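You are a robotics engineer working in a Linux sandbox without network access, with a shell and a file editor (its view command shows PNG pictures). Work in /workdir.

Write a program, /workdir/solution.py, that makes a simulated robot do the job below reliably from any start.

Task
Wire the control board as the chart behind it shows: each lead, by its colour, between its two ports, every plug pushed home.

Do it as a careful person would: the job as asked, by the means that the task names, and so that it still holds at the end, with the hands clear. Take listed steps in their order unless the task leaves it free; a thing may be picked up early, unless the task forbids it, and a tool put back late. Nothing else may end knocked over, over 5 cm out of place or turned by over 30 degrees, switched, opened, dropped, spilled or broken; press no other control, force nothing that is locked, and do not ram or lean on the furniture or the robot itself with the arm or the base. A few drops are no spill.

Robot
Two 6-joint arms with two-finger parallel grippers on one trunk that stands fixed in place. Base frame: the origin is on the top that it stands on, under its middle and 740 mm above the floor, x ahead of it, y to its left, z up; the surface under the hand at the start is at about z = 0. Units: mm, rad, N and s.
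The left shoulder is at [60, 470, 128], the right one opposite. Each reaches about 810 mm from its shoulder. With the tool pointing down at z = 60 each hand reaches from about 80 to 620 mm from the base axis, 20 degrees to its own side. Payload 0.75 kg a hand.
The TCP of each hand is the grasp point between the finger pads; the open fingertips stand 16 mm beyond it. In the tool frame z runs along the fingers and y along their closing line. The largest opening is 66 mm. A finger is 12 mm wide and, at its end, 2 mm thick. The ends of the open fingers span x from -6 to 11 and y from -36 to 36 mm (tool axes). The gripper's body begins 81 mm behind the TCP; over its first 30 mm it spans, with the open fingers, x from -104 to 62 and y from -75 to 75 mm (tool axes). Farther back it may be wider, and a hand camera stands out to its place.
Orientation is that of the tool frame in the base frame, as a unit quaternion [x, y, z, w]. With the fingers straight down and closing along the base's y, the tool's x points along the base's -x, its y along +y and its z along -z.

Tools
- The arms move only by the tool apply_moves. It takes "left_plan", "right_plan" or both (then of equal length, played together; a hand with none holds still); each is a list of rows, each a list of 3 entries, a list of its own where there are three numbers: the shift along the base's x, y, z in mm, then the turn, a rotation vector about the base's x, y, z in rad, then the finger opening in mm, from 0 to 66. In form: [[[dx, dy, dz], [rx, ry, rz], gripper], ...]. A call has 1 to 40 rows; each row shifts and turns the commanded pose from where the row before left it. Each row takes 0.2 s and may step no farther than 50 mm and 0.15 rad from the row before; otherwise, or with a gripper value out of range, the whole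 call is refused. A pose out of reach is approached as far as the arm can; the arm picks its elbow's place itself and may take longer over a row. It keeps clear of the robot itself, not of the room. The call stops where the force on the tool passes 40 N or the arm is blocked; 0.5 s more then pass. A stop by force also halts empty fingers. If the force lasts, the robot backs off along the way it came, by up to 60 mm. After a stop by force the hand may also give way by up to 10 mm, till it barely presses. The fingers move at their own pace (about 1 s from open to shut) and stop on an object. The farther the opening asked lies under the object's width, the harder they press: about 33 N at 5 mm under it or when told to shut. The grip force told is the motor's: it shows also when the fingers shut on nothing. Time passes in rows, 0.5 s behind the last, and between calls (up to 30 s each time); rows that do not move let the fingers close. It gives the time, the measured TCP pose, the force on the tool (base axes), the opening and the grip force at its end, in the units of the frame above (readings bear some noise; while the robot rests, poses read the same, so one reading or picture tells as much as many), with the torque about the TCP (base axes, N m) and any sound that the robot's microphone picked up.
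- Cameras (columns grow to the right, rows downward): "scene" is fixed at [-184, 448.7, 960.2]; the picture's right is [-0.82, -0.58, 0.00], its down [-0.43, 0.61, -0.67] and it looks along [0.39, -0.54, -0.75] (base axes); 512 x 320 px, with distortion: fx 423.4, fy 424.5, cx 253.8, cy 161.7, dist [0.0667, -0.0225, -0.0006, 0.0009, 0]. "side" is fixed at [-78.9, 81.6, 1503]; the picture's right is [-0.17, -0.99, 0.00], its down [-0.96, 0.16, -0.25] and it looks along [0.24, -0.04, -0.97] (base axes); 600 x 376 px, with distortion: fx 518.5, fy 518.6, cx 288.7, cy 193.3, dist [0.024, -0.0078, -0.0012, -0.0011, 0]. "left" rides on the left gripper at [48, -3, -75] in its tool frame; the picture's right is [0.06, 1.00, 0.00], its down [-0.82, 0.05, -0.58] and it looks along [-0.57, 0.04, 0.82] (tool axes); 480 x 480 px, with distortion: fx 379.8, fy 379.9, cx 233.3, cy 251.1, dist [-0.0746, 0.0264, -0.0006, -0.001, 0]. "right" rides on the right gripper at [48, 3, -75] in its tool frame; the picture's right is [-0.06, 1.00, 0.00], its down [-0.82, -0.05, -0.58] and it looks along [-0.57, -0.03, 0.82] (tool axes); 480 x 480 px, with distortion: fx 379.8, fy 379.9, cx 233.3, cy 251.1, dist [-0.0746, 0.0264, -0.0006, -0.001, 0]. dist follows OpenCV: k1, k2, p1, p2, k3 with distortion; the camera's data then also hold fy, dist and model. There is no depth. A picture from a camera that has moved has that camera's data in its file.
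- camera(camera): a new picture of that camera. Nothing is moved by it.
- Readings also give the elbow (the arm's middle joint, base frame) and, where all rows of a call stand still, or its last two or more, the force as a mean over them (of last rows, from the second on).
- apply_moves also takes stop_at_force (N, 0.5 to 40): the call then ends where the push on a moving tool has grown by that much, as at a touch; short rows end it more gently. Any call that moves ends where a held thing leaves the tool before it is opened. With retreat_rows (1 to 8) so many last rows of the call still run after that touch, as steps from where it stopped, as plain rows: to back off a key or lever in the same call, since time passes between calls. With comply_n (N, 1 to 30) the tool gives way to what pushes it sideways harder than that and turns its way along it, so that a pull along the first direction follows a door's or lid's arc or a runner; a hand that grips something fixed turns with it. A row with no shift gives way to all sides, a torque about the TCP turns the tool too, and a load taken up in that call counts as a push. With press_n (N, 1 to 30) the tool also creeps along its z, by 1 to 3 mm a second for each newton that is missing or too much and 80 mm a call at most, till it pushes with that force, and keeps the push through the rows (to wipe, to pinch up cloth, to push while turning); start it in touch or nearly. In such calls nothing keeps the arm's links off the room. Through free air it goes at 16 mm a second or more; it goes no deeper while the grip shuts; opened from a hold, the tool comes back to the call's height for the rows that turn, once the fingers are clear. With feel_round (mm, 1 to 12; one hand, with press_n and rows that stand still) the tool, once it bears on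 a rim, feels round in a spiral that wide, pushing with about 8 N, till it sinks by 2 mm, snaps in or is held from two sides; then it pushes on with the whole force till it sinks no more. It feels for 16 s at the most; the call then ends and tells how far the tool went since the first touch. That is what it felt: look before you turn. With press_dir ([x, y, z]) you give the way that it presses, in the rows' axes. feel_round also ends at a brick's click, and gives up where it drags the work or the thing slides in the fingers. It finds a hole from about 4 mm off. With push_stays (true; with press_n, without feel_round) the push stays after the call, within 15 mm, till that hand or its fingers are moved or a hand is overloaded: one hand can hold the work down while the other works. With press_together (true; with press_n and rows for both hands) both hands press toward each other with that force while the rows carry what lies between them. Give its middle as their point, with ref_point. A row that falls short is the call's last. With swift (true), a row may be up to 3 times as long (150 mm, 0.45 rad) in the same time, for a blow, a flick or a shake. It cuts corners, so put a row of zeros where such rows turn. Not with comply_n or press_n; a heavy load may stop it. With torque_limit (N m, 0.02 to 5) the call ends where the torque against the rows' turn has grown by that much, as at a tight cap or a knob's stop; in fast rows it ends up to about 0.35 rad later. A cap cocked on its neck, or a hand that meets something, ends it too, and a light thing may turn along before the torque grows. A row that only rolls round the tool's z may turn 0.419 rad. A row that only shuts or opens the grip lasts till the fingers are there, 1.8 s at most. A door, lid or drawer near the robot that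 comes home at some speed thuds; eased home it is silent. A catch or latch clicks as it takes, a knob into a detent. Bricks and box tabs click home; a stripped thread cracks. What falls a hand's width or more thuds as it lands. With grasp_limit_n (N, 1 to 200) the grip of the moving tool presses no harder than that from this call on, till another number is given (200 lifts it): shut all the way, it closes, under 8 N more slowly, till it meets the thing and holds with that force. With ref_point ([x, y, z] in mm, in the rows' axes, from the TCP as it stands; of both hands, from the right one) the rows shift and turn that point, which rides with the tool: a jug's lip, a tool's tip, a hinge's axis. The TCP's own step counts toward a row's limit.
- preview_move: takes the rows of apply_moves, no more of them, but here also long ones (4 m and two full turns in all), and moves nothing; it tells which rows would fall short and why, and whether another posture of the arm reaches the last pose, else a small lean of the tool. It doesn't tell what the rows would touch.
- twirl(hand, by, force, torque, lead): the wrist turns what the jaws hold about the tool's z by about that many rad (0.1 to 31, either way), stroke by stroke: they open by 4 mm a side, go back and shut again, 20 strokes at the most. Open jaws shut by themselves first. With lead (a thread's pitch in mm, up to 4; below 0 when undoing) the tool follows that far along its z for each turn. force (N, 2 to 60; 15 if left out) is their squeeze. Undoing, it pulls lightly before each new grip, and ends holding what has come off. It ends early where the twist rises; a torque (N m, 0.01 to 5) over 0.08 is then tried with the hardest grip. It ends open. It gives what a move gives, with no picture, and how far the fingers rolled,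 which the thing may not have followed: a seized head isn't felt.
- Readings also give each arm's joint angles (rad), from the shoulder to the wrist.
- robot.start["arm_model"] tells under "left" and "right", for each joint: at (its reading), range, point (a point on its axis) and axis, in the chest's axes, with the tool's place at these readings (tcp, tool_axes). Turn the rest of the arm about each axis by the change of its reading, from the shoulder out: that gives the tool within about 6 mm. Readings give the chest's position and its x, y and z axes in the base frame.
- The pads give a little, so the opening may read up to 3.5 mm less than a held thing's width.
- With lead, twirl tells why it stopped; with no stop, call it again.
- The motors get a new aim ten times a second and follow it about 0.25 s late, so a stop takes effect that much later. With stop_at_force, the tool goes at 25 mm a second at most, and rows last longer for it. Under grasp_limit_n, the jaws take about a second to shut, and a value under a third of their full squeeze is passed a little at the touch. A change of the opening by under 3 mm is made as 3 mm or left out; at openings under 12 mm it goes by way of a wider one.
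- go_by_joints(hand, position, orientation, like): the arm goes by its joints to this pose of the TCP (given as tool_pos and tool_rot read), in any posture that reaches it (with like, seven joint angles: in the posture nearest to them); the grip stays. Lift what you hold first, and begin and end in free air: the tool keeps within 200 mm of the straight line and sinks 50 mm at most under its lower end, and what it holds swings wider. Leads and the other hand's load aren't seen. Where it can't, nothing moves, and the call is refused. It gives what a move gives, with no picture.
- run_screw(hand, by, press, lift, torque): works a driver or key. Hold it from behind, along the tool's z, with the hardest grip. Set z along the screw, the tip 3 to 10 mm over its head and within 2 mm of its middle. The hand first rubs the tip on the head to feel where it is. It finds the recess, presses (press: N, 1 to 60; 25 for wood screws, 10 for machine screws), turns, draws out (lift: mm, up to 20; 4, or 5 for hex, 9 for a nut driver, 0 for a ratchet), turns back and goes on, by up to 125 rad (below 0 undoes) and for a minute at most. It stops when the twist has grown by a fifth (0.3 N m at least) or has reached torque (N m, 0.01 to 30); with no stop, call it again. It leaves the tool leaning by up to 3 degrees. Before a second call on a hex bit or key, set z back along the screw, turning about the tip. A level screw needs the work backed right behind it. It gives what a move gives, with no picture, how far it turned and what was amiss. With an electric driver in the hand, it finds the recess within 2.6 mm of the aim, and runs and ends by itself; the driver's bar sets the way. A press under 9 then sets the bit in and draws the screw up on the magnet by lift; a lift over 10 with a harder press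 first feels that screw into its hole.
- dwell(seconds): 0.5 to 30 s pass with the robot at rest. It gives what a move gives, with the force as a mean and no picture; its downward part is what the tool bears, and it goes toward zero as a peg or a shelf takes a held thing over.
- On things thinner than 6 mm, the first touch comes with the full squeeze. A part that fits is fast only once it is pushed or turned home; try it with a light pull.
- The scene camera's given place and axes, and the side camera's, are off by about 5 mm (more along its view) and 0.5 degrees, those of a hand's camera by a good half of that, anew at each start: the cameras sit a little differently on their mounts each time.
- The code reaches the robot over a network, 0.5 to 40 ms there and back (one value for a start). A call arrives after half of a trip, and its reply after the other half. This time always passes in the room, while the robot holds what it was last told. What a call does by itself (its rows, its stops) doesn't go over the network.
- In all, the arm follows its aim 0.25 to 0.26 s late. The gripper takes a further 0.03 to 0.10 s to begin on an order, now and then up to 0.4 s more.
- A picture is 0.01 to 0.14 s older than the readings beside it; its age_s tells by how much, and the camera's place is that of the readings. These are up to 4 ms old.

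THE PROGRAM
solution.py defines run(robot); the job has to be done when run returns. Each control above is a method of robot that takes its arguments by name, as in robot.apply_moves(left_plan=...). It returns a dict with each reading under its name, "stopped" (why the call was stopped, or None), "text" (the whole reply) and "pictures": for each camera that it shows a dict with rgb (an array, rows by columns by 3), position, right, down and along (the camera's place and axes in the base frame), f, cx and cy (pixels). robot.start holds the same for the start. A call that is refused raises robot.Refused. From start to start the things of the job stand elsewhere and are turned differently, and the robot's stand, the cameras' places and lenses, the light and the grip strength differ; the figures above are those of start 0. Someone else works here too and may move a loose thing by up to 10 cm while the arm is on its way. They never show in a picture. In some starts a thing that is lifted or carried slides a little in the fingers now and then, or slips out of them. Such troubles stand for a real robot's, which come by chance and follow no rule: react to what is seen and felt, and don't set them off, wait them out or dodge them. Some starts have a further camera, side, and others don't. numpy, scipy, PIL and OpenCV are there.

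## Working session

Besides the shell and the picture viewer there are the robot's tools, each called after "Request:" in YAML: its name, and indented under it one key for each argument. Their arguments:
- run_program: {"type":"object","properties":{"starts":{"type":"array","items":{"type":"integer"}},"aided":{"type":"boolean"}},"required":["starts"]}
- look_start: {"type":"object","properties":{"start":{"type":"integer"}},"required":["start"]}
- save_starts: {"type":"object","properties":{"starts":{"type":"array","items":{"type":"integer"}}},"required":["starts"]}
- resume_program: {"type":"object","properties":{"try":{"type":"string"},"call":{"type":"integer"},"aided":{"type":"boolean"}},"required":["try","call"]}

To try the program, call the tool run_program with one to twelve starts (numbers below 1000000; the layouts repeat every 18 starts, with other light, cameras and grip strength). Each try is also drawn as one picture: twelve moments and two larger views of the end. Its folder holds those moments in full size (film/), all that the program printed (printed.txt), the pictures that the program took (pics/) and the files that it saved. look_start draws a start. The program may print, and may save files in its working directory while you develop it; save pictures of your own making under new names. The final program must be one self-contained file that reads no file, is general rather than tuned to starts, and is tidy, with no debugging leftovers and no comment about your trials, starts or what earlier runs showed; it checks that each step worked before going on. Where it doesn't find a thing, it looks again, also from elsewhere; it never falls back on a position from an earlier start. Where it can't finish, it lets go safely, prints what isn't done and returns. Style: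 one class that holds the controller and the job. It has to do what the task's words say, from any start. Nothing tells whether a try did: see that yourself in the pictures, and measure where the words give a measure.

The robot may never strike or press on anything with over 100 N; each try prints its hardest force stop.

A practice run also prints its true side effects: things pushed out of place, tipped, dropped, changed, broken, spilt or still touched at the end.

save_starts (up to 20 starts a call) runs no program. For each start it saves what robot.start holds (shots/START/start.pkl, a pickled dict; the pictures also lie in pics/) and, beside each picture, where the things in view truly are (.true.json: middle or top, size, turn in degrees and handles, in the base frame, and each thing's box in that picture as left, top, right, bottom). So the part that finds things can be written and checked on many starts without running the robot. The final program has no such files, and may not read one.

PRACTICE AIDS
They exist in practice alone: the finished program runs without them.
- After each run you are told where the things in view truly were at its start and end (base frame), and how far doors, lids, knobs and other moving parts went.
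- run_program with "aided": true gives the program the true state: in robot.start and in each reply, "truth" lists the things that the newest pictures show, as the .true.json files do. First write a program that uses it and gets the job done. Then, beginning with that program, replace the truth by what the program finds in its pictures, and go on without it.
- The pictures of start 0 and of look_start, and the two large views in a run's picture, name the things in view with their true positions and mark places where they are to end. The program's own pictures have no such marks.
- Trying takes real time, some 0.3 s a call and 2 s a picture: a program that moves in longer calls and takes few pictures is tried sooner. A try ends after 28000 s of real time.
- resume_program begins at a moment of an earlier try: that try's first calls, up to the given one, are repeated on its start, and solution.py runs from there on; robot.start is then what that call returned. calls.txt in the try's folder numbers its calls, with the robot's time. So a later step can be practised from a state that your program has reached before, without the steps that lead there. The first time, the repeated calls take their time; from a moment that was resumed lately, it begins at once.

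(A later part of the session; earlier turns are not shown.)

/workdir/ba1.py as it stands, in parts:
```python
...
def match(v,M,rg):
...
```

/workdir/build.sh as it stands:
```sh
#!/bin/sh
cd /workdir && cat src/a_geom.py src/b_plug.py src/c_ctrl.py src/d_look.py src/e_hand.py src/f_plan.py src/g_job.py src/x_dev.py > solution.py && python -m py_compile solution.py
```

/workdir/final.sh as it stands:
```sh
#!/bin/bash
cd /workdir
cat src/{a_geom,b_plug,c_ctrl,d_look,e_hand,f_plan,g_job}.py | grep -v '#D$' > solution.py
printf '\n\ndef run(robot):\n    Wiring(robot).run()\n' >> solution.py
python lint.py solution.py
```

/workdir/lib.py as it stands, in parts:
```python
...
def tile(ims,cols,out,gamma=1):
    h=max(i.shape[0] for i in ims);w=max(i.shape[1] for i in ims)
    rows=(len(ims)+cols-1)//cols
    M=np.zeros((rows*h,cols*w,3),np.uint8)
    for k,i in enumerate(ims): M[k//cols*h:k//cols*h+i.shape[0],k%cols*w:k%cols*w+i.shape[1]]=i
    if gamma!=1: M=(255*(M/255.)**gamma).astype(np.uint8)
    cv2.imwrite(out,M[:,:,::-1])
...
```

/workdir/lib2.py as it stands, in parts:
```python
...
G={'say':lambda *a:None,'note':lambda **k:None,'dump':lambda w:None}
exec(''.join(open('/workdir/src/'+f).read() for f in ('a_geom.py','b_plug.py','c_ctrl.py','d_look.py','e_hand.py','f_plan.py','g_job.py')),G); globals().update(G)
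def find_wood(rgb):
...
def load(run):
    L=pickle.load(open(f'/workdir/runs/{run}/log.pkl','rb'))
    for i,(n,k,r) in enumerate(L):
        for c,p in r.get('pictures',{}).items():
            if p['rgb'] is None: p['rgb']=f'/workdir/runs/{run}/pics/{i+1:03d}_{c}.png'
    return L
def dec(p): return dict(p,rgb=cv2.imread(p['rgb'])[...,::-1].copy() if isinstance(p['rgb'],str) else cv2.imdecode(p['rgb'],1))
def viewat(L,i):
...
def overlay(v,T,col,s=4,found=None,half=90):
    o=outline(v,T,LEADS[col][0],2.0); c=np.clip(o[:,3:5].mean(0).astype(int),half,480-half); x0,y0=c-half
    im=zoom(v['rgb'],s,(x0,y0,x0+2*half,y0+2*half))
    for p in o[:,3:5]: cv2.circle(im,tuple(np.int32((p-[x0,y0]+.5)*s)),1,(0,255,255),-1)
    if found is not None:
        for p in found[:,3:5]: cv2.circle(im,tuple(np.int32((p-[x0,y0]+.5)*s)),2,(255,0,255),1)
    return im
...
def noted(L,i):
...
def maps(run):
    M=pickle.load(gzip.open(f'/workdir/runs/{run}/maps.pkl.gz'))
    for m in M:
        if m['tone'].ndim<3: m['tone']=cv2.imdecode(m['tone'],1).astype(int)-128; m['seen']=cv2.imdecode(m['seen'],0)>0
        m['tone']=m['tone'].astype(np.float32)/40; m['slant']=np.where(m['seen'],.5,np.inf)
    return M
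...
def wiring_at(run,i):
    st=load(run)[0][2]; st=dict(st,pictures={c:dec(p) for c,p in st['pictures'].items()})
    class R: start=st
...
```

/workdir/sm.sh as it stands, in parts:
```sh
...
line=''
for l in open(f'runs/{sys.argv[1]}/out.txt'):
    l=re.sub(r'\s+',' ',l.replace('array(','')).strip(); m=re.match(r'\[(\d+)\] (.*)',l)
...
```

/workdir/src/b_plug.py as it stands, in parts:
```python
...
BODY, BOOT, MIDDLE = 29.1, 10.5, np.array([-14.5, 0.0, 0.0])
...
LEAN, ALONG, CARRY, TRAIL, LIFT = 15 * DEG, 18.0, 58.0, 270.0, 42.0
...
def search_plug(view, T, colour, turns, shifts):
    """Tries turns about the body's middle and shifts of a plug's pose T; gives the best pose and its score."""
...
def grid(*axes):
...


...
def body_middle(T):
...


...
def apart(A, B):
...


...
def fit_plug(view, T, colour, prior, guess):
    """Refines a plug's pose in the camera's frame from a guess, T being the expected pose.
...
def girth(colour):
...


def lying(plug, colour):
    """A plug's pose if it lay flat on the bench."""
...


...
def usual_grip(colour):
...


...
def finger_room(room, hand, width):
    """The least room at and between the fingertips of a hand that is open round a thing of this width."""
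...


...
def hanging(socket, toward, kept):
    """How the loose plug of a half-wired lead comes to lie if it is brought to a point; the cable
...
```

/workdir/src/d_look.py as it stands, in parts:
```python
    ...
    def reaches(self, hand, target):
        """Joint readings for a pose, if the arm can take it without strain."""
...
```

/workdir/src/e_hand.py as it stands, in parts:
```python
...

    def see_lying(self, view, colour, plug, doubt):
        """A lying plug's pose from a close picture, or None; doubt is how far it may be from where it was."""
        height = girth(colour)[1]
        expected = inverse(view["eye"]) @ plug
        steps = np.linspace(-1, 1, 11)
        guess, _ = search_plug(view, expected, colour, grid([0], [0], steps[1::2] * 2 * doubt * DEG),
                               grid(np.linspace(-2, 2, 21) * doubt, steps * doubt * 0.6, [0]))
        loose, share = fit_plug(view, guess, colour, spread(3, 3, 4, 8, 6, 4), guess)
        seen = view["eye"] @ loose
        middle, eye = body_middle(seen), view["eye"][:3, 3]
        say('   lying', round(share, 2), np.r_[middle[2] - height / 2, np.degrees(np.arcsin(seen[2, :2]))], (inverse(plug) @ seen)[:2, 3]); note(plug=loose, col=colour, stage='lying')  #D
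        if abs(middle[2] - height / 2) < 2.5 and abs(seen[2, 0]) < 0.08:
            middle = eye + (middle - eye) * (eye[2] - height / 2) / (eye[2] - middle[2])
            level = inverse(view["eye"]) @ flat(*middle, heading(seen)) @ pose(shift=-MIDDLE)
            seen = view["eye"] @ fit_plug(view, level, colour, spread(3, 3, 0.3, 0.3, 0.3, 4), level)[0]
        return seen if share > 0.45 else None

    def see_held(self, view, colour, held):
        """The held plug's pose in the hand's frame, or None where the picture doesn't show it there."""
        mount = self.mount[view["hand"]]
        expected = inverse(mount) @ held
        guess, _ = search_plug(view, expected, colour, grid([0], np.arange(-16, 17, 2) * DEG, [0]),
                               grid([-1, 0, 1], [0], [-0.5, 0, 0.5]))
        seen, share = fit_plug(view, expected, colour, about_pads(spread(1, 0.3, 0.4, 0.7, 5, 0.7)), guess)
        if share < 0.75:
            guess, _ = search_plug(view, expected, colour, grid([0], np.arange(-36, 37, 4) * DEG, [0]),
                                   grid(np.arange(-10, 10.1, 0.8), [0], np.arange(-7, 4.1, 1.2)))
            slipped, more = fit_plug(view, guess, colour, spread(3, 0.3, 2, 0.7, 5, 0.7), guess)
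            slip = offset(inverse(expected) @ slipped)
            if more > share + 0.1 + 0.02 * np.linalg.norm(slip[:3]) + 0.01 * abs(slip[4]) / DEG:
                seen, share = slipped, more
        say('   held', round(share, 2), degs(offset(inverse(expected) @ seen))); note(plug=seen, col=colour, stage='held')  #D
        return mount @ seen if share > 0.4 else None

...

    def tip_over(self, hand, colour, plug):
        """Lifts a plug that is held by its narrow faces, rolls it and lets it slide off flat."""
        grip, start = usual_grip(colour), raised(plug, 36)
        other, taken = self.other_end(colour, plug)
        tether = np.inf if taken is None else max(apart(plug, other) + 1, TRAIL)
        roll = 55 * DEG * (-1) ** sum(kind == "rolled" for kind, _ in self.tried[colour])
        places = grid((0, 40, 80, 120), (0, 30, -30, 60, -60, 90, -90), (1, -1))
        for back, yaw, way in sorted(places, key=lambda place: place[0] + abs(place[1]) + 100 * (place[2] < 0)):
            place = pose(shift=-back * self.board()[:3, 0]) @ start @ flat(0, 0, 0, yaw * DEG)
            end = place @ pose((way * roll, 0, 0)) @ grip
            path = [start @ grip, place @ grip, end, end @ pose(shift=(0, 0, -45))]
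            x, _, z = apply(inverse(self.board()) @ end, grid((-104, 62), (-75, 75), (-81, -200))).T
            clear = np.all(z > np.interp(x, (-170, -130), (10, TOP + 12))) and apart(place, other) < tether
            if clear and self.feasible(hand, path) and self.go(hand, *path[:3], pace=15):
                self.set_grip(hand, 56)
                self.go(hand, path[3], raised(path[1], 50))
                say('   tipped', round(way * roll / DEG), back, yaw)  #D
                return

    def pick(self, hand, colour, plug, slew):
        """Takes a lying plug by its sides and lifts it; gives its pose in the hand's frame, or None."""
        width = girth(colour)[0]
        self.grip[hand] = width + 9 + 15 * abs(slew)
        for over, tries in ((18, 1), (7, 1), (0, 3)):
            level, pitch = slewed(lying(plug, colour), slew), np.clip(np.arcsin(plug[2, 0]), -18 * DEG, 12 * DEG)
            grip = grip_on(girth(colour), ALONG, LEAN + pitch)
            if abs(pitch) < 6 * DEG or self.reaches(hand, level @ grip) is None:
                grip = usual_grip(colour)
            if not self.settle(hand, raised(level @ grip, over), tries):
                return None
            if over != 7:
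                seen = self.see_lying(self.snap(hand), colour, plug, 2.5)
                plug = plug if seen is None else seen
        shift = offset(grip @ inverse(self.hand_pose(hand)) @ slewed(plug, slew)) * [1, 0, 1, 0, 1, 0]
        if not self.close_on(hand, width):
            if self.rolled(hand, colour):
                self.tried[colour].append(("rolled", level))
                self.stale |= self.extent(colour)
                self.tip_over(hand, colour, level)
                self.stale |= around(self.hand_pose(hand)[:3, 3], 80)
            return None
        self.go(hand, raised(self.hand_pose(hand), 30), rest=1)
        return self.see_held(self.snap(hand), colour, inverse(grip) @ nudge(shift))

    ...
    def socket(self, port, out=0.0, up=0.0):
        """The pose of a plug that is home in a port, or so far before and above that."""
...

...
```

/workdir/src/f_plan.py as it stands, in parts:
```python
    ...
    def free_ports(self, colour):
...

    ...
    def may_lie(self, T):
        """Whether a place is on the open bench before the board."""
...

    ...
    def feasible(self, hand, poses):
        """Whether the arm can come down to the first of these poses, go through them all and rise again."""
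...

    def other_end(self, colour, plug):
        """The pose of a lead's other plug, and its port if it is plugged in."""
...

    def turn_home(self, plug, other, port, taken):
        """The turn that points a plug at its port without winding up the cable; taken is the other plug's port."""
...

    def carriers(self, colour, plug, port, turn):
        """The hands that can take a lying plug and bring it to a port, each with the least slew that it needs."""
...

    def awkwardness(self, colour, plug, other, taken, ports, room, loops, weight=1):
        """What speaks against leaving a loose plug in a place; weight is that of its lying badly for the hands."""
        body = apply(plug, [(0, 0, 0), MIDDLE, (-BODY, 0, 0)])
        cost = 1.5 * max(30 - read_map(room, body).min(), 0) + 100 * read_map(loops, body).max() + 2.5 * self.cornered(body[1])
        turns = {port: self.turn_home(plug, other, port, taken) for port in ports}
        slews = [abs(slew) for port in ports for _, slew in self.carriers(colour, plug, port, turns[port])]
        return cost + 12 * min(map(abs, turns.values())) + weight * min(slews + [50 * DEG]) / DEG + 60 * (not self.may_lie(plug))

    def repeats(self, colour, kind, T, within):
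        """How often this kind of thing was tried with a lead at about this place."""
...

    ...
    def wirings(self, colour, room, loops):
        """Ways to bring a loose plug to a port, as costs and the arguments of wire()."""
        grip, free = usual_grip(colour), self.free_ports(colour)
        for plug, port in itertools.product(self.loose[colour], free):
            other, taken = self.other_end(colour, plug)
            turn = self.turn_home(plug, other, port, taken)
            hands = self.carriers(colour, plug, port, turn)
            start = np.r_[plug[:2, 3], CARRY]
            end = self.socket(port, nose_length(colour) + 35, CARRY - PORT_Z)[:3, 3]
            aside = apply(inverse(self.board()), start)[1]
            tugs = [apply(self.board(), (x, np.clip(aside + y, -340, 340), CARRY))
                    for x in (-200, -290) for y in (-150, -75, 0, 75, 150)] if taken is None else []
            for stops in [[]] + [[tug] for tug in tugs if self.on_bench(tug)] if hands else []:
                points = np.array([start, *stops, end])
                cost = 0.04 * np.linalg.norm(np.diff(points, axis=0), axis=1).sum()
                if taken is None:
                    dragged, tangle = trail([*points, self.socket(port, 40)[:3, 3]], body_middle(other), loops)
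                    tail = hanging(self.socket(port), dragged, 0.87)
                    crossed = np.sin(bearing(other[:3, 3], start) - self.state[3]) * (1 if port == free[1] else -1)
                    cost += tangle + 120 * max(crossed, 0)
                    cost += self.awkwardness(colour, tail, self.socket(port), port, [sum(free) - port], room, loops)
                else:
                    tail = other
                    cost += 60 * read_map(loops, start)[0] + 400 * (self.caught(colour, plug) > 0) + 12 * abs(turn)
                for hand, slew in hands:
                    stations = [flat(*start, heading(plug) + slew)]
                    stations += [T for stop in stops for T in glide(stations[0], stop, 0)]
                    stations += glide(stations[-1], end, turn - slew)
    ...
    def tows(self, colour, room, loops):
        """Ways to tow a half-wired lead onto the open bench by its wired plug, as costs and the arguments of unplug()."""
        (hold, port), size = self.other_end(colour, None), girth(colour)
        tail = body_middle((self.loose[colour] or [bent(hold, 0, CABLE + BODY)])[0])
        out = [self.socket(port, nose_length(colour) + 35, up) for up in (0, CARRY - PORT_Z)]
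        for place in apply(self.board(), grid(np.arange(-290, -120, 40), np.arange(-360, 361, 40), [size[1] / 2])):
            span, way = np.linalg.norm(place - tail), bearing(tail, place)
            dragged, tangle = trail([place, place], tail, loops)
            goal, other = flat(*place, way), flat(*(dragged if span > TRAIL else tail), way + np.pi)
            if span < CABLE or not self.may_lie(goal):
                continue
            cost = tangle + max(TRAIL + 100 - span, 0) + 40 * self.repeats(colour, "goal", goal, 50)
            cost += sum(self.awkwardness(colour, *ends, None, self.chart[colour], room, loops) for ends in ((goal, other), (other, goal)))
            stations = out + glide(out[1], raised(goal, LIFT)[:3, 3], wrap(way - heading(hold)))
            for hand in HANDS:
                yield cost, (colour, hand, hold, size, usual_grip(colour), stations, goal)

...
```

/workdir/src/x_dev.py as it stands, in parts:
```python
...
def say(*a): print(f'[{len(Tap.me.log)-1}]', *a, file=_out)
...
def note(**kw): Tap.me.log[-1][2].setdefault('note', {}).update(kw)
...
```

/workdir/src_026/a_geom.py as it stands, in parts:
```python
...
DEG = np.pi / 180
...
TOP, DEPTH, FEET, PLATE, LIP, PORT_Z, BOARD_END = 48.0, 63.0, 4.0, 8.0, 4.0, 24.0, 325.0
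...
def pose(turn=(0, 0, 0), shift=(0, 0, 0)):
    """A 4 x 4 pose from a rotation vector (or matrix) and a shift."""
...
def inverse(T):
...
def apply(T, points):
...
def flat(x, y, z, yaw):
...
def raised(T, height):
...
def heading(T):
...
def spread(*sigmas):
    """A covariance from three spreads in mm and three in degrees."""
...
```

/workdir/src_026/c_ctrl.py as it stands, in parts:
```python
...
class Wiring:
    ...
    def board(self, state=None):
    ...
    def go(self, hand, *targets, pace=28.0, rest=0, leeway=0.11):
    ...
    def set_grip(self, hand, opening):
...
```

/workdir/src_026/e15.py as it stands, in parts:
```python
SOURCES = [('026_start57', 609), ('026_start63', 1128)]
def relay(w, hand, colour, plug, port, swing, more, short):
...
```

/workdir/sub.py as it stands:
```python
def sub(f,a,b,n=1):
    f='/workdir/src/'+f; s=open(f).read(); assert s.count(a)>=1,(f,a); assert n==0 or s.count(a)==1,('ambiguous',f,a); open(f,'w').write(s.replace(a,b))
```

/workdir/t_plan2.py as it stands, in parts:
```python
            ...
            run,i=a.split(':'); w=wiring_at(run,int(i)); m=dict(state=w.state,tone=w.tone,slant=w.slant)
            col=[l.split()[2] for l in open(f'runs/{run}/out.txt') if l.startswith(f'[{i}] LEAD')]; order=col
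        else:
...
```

View /workdir/v/a.png

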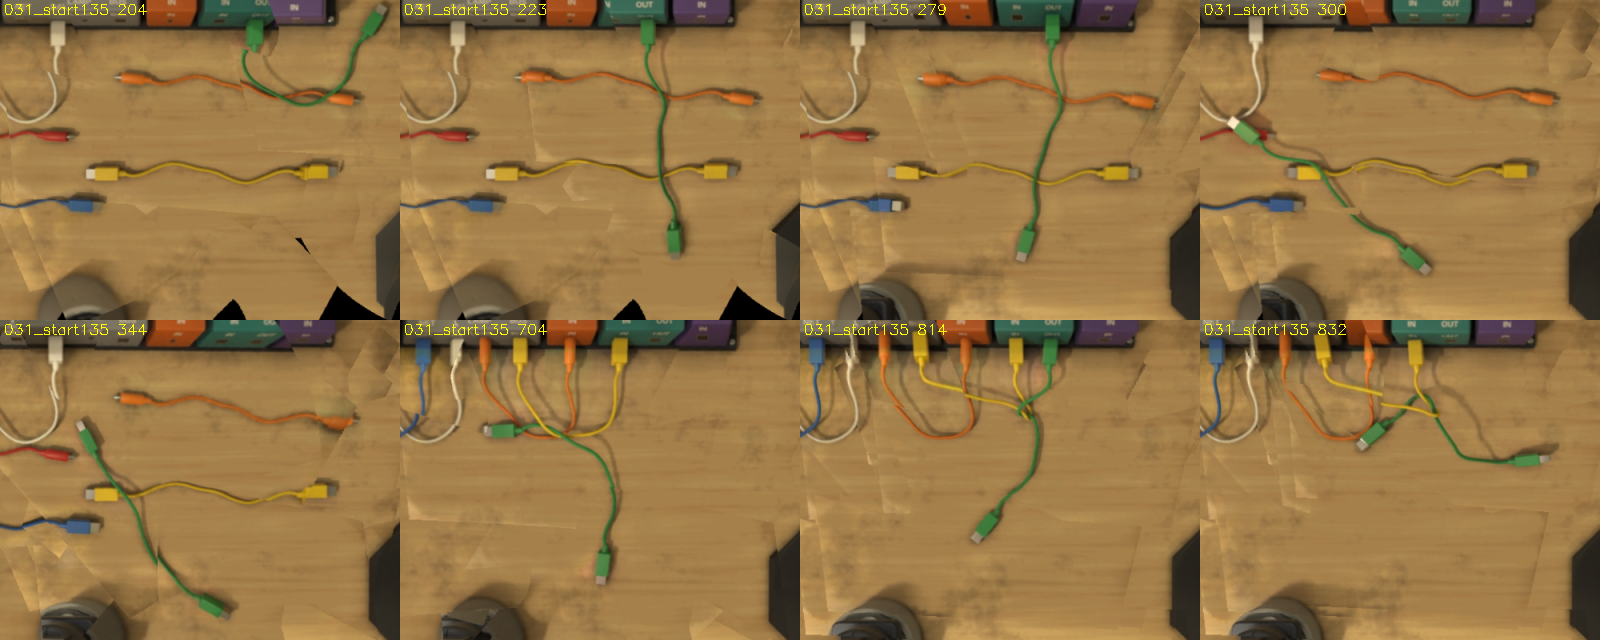

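```bash
cd /workdir && cat > t_refuge.py <<'E'
from lib2 import *
import glob,re
def places(w,col,first):
    S=w.socket(first); root=S@flat(-BODY-BOOT,0,0,np.pi); n=0; w.plugged={first:col}
    for sw in range(-90,91,10):
        T=hanging(S,apply(root,(100*np.cos(sw*DEG),100*np.sin(sw*DEG),0)),1); p=sum(w.chart[col])-first
        n+=bool(w.may_lie(T) and w.carriers(col,T,p,w.turn_home(T,S,p,first)))
    return n
import collections; R=collections.defaultdict(list)
for d in sorted(glob.glob('runs/025_*')+glob.glob('runs/03[01]_*')):
    run=d[5:]; M=pickle.load(gzip.open(d+'/maps.pkl.gz')); w=wiring_at(run,M[0]['i'])
    lines=open(d+'/out.txt').read().split('\n'); seq=[]
    for k,l in enumerate(lines):
        if ' LEAD ' in l: seq.append((int(l[1:l.index(']')]),l.split()[2],lines[k+1].split()[1:]))
    P={m['i']:m['plugged'] for m in M}
    for k,(i,col,act) in enumerate(seq[:-1]):
        n=list(P[i].values()).count(col)
        if n==0 and act[0]=='WIRE' and list(P[seq[k+1][0]].values()).count(col)==1:
            steps=0
            for j,c,a in seq[k+1:]:
                if c!=col or list(P[j].values()).count(col)!=1: break
                steps+=1
            R[int(act[3]),places(w,col,int(act[3]))].append(steps)
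    del M
for k in sorted(R): print(k,''.join(map(str,R[k])),end=' | ')
E
python t_refuge.py
```

```text
(0, 6) 11 | (0, 8) 12121 | (0, 9) 141 | (0, 10) 11121412111112111111111111 | (2, 3) 22 | (2, 5) 2 | (2, 6) 11 | (2, 9) 11 | (2, 10) 1 | (2, 11) 11 | (2, 12) 111111111111 | (2, 13) 1111 | (3, 5) 21111211 | (3, 9) 111 | (3, 12) 2 | (3, 13) 14112 | (4, 5) 22212122 | (4, 13) 11 | (5, 4) 2122 | (5, 5) 22242261223261 | (5, 6) 22 | (5, 12) 2 | (6, 4) 111122111 | (6, 5) 12112131222 | (6, 6) 466 | (7, 2) 1 | (7, 3) 1 | (7, 4) 111 | (7, 5) 2121222 | (7, 6) 111 | (8, 6) 1 | (8, 8) 11 | (8, 9) 611 | (8, 10) 2 | (8, 12) 2132112 | (8, 13) 11 | (9, 5) 22 | (9, 7) 11 | (9, 8) 1 | (9, 9) 11 | (9, 10) 1 | (9, 11) 24111211112 | (9, 13) 11 | (10, 0) 4666 | (11, 4) 12 | (11, 5) 11 | (11, 6) 11121 | (11, 7) 11 | (11, 8) 31121221112212131111 | (11, 9) 121 | 
```

```bash
cd /workdir && python - <<'E'
from sub import sub
sub('f_plan.py','''    def awkwardness(self''','''    def dead_end(self, colour, port):
        """Whether, with one plug in this port, the other can lie nowhere on the bench so that a hand can wire it."""
        socket, second = self.socket(port), sum(self.chart[colour]) - port
        tails = (hanging(socket, self.socket(port, 140)[:3, 3] + [0, aside, 0], 1) for aside in 100 * np.tan(np.arange(-80, 81, 10) * DEG))
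        return not any(self.may_lie(tail) and self.carriers(colour, tail, second, self.turn_home(tail, socket, second, port))
                       for tail in tails)

    def awkwardness(self''')
sub('f_plan.py','''        grip, free = usual_grip(colour), self.free_ports(colour)
''','''        grip, free = usual_grip(colour), self.free_ports(colour)
        dead_ends = [port for port in free if len(free) == 2 and self.dead_end(colour, port)]
''')
sub('f_plan.py','cost += tangle + 120 * max(crossed, 0)','cost += tangle + 120 * max(crossed, 0) + 250 * (port in dead_ends)')
sub('f_plan.py','''            cost = tangle + max(TRAIL + 100 - span, 0) + 40 * self.repeats(colour, "goal", goal, 50)
''','''            cost = tangle + max(TRAIL + 100 - span, 0) + 40 * self.repeats(colour, "goal", goal, 50)
            cost += 20 * max(10 - finger_room(room, goal @ usual_grip(colour), size[0]), 0)
''')
E
python t_plan2.py 031_start135:172 025_start45:178 031_start135:704 031_start135:300; cat > t_side.py <<'E'
from lib2 import *
import re,glob
ims=[]
for run in ('031_start135','026_start57','026_start63','026_start60'):
    L=load(run); txt=open(f'runs/{run}/out.txt').read()
    for i in [int(x) for x in re.findall(r'\[(\d+)\]\s+not takeable True',txt)][:4]:
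        v=noted(L,i); col=v['col']; plug=lying(v['eye']@v['plug'],col); out=[]
        for roll in (0,90,45,-45):
            expected=inverse(v['eye'])@raised(plug,1.5*bool(roll))@pose((roll*DEG,0,0)); R=pose((roll*DEG,0,0))[:3,:3]; steps=np.linspace(-1,1,11)
            guess,s=search_plug(v,expected,col,grid([0],[0],steps[1::2]*10*DEG)@R,grid(np.linspace(-2,2,21)*5,steps*3,[0])@R)
            T,share=fit_plug(v,guess,col,spread(3,3,4,8,6,4),guess); out.append((round(share,2),round(float(s),2),T))
        print(run,i,[o[:2] for o in out]); b=max(out,key=lambda o:o[0]); im=overlay(v,b[2],col,2,None,66); cv2.putText(im,f'{i}',(3,14),0,.5,(255,255,0)); ims.append(im)
tile(ims,6,'v/b.png')
E
python t_side.py | sed 's/np.float64//g'
```

```text
   031_start135:172 ['green:SHIFT r 16.0 c37/324 9.0s'] 9.2
   025_start45:178 ['green:SHIFT r 16.0 c39/221 9.0s'] 9.2
   031_start135:704 ['green:r11 c144 s-0'] 0.8
   031_start135:300 ['green:SHIFT l 5.0 c35/inf 9.1s'] 9.3[ WARN:0@0.498] global loadsave.cpp:275 findDecoder imread_('/workdir/runs/031_start135/pics/366_right.png'): can't open/read file: check file path/integrity
Traceback (most recent call last):
  File "/workdir/t_side.py", line 7, in <module>
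    v=noted(L,i); col=v['col']; plug=lying(v['eye']@v['plug'],col); out=[]
  File "/workdir/lib2.py", line 44, in noted
    v=viewat(L,i); n=L[i][2].get('note',{}); v.update(n); v['free']=free_of_fingers(v,n['mount'],v['opening']); return v
  File "/workdir/lib2.py", line 23, in viewat
    name,kw,r=L[i]; h=kw['camera']; v=dec(r['pictures'][h]); v['hand']=h
                                      ~~~^^^^^^^^^^^^^^^^^^
  File "/workdir/lib2.py", line 21, in dec
    def dec(p): return dict(p,rgb=cv2.imread(p['rgb'])[...,::-1].copy() if isinstance(p['rgb'],str) else cv2.imdecode(p['rgb'],1))
                                  ~~~~~~~~~~~~~~~~~~~~^^^^^^^^^^
TypeError: 'NoneType' object is not subscriptable
```

View /workdir/v/b.png

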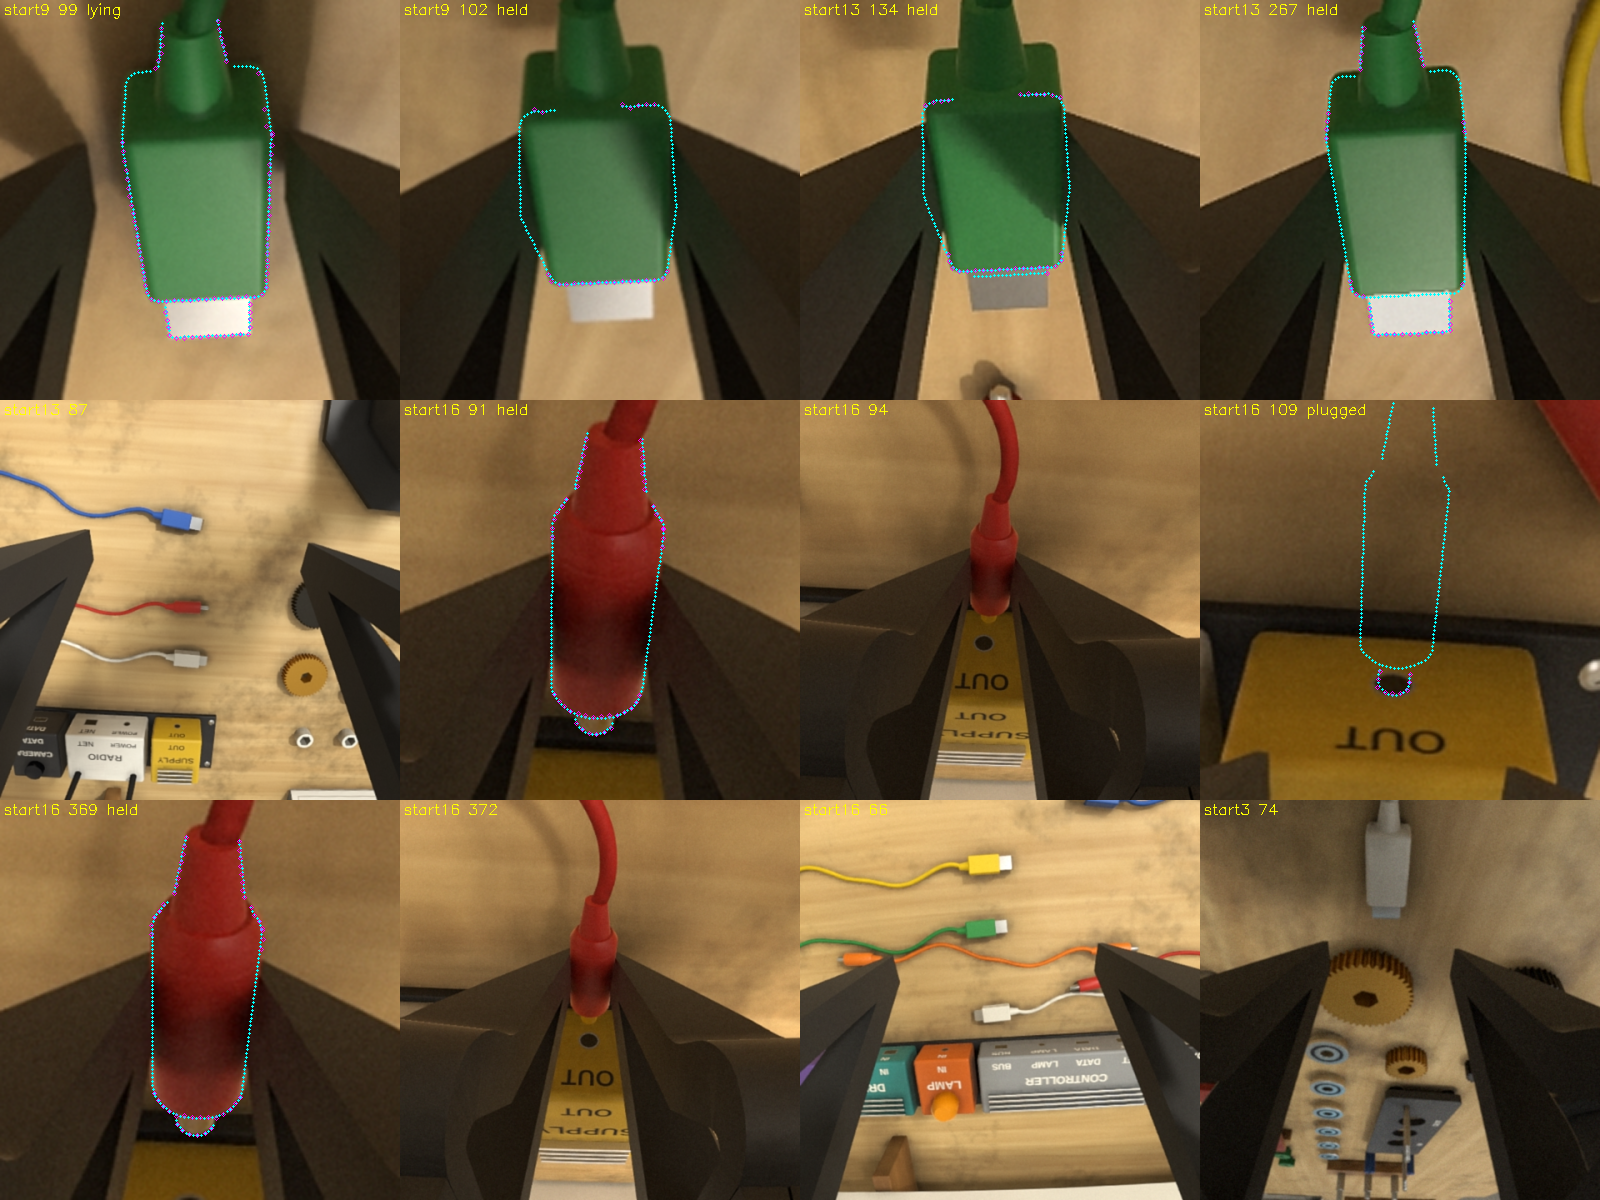

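```bash
cd /workdir && ls runs/031_start135/pics/*.png | wc -l; ls runs/031_start135/pics/*.png | sed 's|.*/||' | sort -n | sed -n '60,66p;85,90p' | tr '\n' ' '; ls runs/031_start135/pics/*.png | sed 's|.*/||' | sort -n | tail -3; python -c "
from lib2 import *
L=load('031_start135'); print([i for i,l in enumerate(L) if l[0]=='camera'][56:90]); print(sum(l[0]=='camera' for l in L))"
```

```text
364
209_right.png 212_right.png 215_right.png 218_right.png 221_right.png 234_right.png 236_right.png 360_left.png 363_right.png 367_left.png 386_right.png 389_right.png 391_right.png 1539_left.png
1541_left.png
1544_right.png
[179, 182, 185, 188, 200, 202, 204, 206, 221, 223, 227, 241, 243, 259, 263, 277, 279, 281, 294, 297, 300, 302, 304, 309, 317, 320, 323, 341, 344, 346, 348, 353, 360, 363]
360
```

```bash
cd /workdir && python - <<'E'
s=open('lib2.py').read()
a=s.index("    for i,(n,k,r) in enumerate(L):\n        for c,p in r.get('pictures'"); b=s.index("    return L\ndef dec")
s=s[:a]+"""    import glob
    files=[f for f in sorted(glob.glob(f'/workdir/runs/{run}/pics/*.png'),key=lambda f:int(f.split('/')[-1].split('_')[0])) if '/000_' not in f]
    for f,(n,k,r) in zip(files,[l for l in L if l[0]=='camera']):
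        if r['pictures'][k['camera']]['rgb'] is None: r['pictures'][k['camera']]['rgb']=f
"""+s[b:]
open('lib2.py','w').write(s)
E
python t_side.py | sed 's/np.float64//g'
```

```text
031_start135 365 [((0.39), 0.35), ((1.0), 0.63), ((0.33), 0.29), ((0.28), 0.28)]
031_start135 888 [((0.51), 0.36), ((1.0), 0.59), ((0.38), 0.28), ((0.46), 0.3)]
031_start135 964 [((0.51), 0.36), ((1.0), 0.61), ((0.39), 0.28), ((0.39), 0.28)]
031_start135 968 [((0.51), 0.37), ((1.0), 0.63), ((0.38), 0.28), ((0.4), 0.3)]
026_start57 628 [((0.47), 0.36), ((1.0), 0.61), ((0.33), 0.27), ((0.37), 0.26)]
026_start57 632 [((0.47), 0.37), ((1.0), 0.61), ((0.42), 0.26), ((0.52), 0.27)]
026_start57 890 [((0.29), 0.36), ((0.98), 0.62), ((0.41), 0.28), ((0.25), 0.28)]
026_start57 928 [((0.49), 0.36), ((1.0), 0.64), ((0.41), 0.27), ((0.41), 0.27)]
026_start63 962 [((0.47), 0.35), ((0.38), 0.29), ((1.0), 0.58), ((0.85), 0.54)]
026_start63 1150 [((0.5), 0.34), ((1.0), 0.55), ((0.39), 0.24), ((0.25), 0.25)]
026_start63 1374 [((0.27), 0.33), ((0.91), 0.56), ((0.29), 0.27), ((0.35), 0.27)]
026_start60 1055 [((0.55), 0.31), ((0.91), 0.5), ((0.17), 0.25), ((0.37), 0.24)]
```

View /workdir/v/b.png

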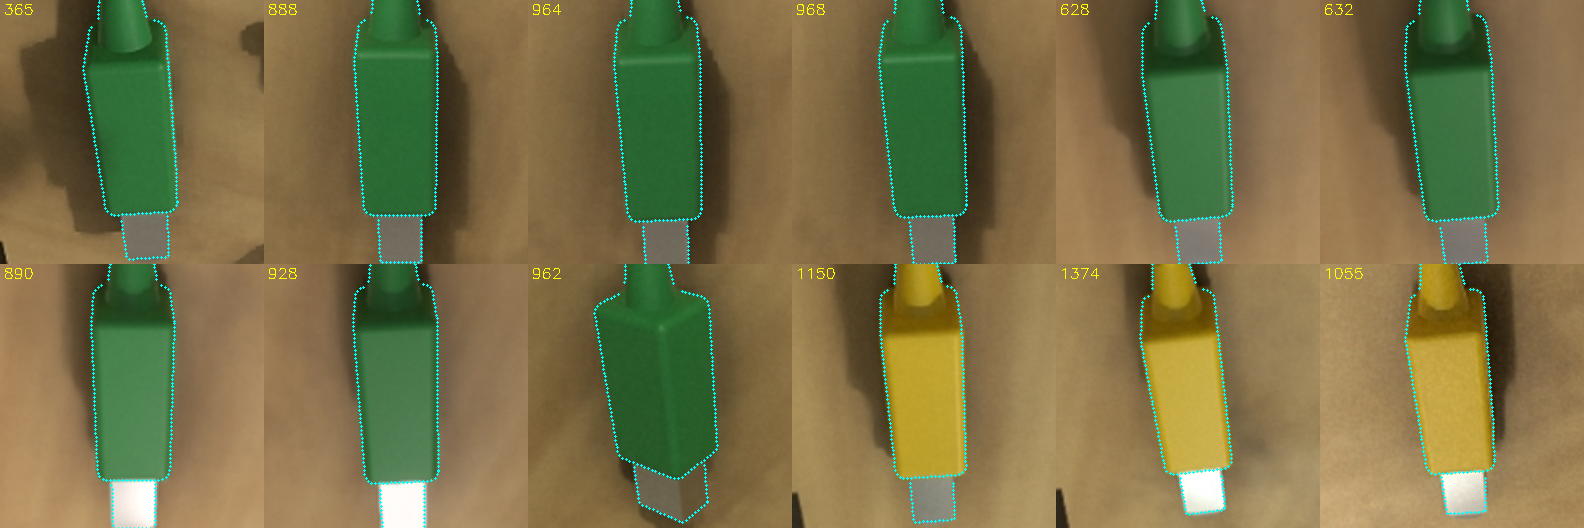

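```bash
cd /workdir && python - <<'E'
from sub import sub
s=open('src/e_hand.py').read(); a=s.index('    def see_lying('); b=s.index('    def see_held(')
s=s[:a]+'''    def see_lying(self, view, colour, plug, doubt):
        """A lying plug's pose from a close picture, less any roll, or None; doubt is how far it may be from where it was."""
        height, steps, fits = girth(colour)[1], np.linspace(-1, 1, 11), []
        turns = grid([0], [0], steps[1::2] * 2 * doubt * DEG)
        shifts = grid(np.linspace(-2, 2, 21) * doubt, steps * doubt * 0.6, [0])
        for roll in (0, 90, 45, -45):
            R = pose((roll * DEG, 0, 0))
            expected = inverse(view["eye"]) @ raised(plug, 1.5 * bool(roll)) @ R
            guess, _ = search_plug(view, expected, colour, turns @ R[:3, :3], shifts @ R[:3, :3])
            found, share = fit_plug(view, guess, colour, spread(3, 3, 4, 8, 6, 4), guess)
            fits.append((share - 0.25 * bool(roll), roll, view["eye"] @ found @ inverse(R)))
            if share > 0.75:
                break
        share, roll, seen = max(fits, key=lambda each: each[0])
        middle, eye = body_middle(seen), view["eye"][:3, 3]
        say('   lying', round(share, 2), roll, np.r_[middle[2] - height / 2, np.degrees(np.arcsin(seen[2, :2]))], (inverse(plug) @ seen)[:2, 3]); note(plug=inverse(view["eye"]) @ seen @ pose((roll * DEG, 0, 0)), col=colour, stage='lying')  #D
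        if not roll and abs(middle[2] - height / 2) < 2.5 and abs(seen[2, 0]) < 0.08:
            middle = eye + (middle - eye) * (eye[2] - height / 2) / (eye[2] - middle[2])
            level = inverse(view["eye"]) @ flat(*middle, heading(seen)) @ pose(shift=-MIDDLE)
            seen = view["eye"] @ fit_plug(view, level, colour, spread(3, 3, 0.3, 0.3, 0.3, 4), level)[0]
        return seen if share > 0.45 else None

'''+s[b:]
a=s.index('    def tip_over('); b=s.index('    def pick(')
s=s[:a]+'''    def tip_over(self, hand, colour, plug):
        """Lifts a plug that is held by its narrow faces, rolls it where the arm has room to, and lets it slide off flat."""
        grip, start = usual_grip(colour), raised(plug, 40)
        other, taken = self.other_end(colour, plug)
        tether = np.inf if taken is None else max(apart(plug, other) + 1, TRAIL)
        roll = 55 * DEG * (-1) ** sum(kind == "rolled" for kind, _ in self.tried[colour])
        places = grid(np.arange(-120, 121, 40), np.arange(-120, 121, 40), np.arange(-90, 91, 30), (1, -1))
        for x, y, yaw, way in sorted(places, key=lambda each: np.hypot(*each[:2]) + abs(each[2]) + 100 * (each[3] < 0)):
            place = pose(shift=(x, y, 0)) @ start @ flat(0, 0, 0, yaw * DEG)
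            end = place @ pose((way * roll, 0, 0)) @ grip
            path = [start @ grip, place @ grip, end, end @ pose(shift=(0, 0, -45))]
            ahead, _, up = apply(inverse(self.board()) @ end, grid((-104, 62), (-75, 75), (-81, -200))).T
            if (np.all((ahead < -45) | (up > TOP + 12)) and self.may_lie(place) and apart(place, other) < tether
                    and self.reaches(hand, end) is not None and self.feasible(hand, path)):
                say('   tipped', round(way * roll / DEG), x, y, yaw)  #D
                if self.go(hand, *path[:3], pace=15):
                    self.set_grip(hand, 56)
                    self.go(hand, path[3], raised(path[1], 50))
                return

'''+s[b:]
open('src/e_hand.py','w').write(s)
E
cat > t_tip.py <<'E'
from lib2 import *
import time
for run,i,col,k in (('031_start135',300,'green',(-303,-187)),('031_start135',344,'green',(-334,-186)),('031_start135',832,'green',(-144,-334)),('026_start57',609,'green',(-175,-123)),('026_start63',1128,'yellow',(-146,-8)),('026_start63',914,'green',(-61,-338))):
    w=wiring_at(run,i); plug=min(w.loose[col],key=lambda T:np.linalg.norm(apply(inverse(w.board()),T[:3,3])[:2]-k))
    G['say']=lambda *a:print(run,i,*a,end=' '); w.go=lambda *a,**k:False
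    for n in (1,2):
        w.tried[col]=[('rolled',plug)]*n; t=time.time(); w.tip_over('right',col,plug); print(round(time.time()-t,1),'s')
E
python t_tip.py
cat > t_ly.py <<'E'
from lib2 import *
import glob,re
n=0;bad=[]
for d in sorted(glob.glob('runs/03[01]_*')):
    for l in open(d+'/out.txt'):
        m=re.match(r'\[(\d+)\]\s+lying ([\d.]+)',l)
        if m:
            n+=1
            if float(m.group(2))<=.75 and '135' not in d: bad.append((d[5:],int(m.group(1))))
print(n,len(bad)); out=[]
for run in sorted({b[0] for b in bad}):
    L=load(run); w=wiring_at(run,pickle.load(gzip.open(f'runs/{run}/maps.pkl.gz'))[0]['i'])
    for r,i in bad:
        if r==run:
            v=noted(L,i); G['say']=lambda *a:out.append((run[-3:],i,v['col'][0],float(a[1]),a[2])); w.see_lying(v,v['col'],v['eye']@v['plug'],2.5)
print([o for o in out if o[4]], len(out))
E
python t_ly.py
```

```text
0.9 s
1.0 s
1.5 s
1.5 s
031_start135 832    tipped -55 -40.0 0.0 -30.0 0.1 s
031_start135 832    tipped -55 -40.0 0.0 -30.0 1.2 s
026_start57 609    tipped -55 40.0 0.0 -90.0 0.7 s
026_start57 609    tipped 55 -40.0 0.0 0.0 0.0 s
026_start63 1128    tipped 55 -40.0 0.0 0.0 0.2 s
026_start63 1128    tipped 55 -40.0 0.0 0.0 0.0 s
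026_start63 914    tipped -55 -40.0 40.0 30.0 0.1 s
026_start63 914    tipped -55 -40.0 40.0 30.0 0.5 s
953 18
[] 18
```

```bash
cd /workdir && ./final.sh && ./build.sh && wc -l solution.py && ls
```

```text
1936 lines; longest 139 ; over 120: 34
2004 solution.py
__pycache__
ba0.pkl
ba0.py
ba1.pkl
ba1.py
ba2.pkl
ba2.py
base.py
build.sh
final.sh
fitk.py
kin.py
lg.sh
lib.py
lib2.py
lib_wood.txt
lint.py
mont.py
pics
runs
shots
sm.sh
sm2.sh
solution.py
src
src_012
src_014
src_015
src_022
src_025
src_026
start0
sub.py
t_band.py
t_chart0.py
t_chart1.py
t_chart2.py
t_close.py
t_col.py
t_det.py
t_dims.py
t_dims2.py
t_dims3.py
t_fric.py
t_fric2.py
t_fric3.py
t_h.py
t_held.py
t_k.py
t_ly.py
t_maps.py
t_mark.py
t_mock.py
t_oor.py
t_plan.py
t_plan2.py
t_plug.py
t_plugged.py
t_prev.py
t_prev2.py
t_push.py
t_reach.py
t_refuge.py
t_roll.py
t_shift.py
t_side.py
t_spot.py
t_spring.py
t_swing.py
t_tail.py
t_tip.py
t_tow.py
v
vis0.py
```

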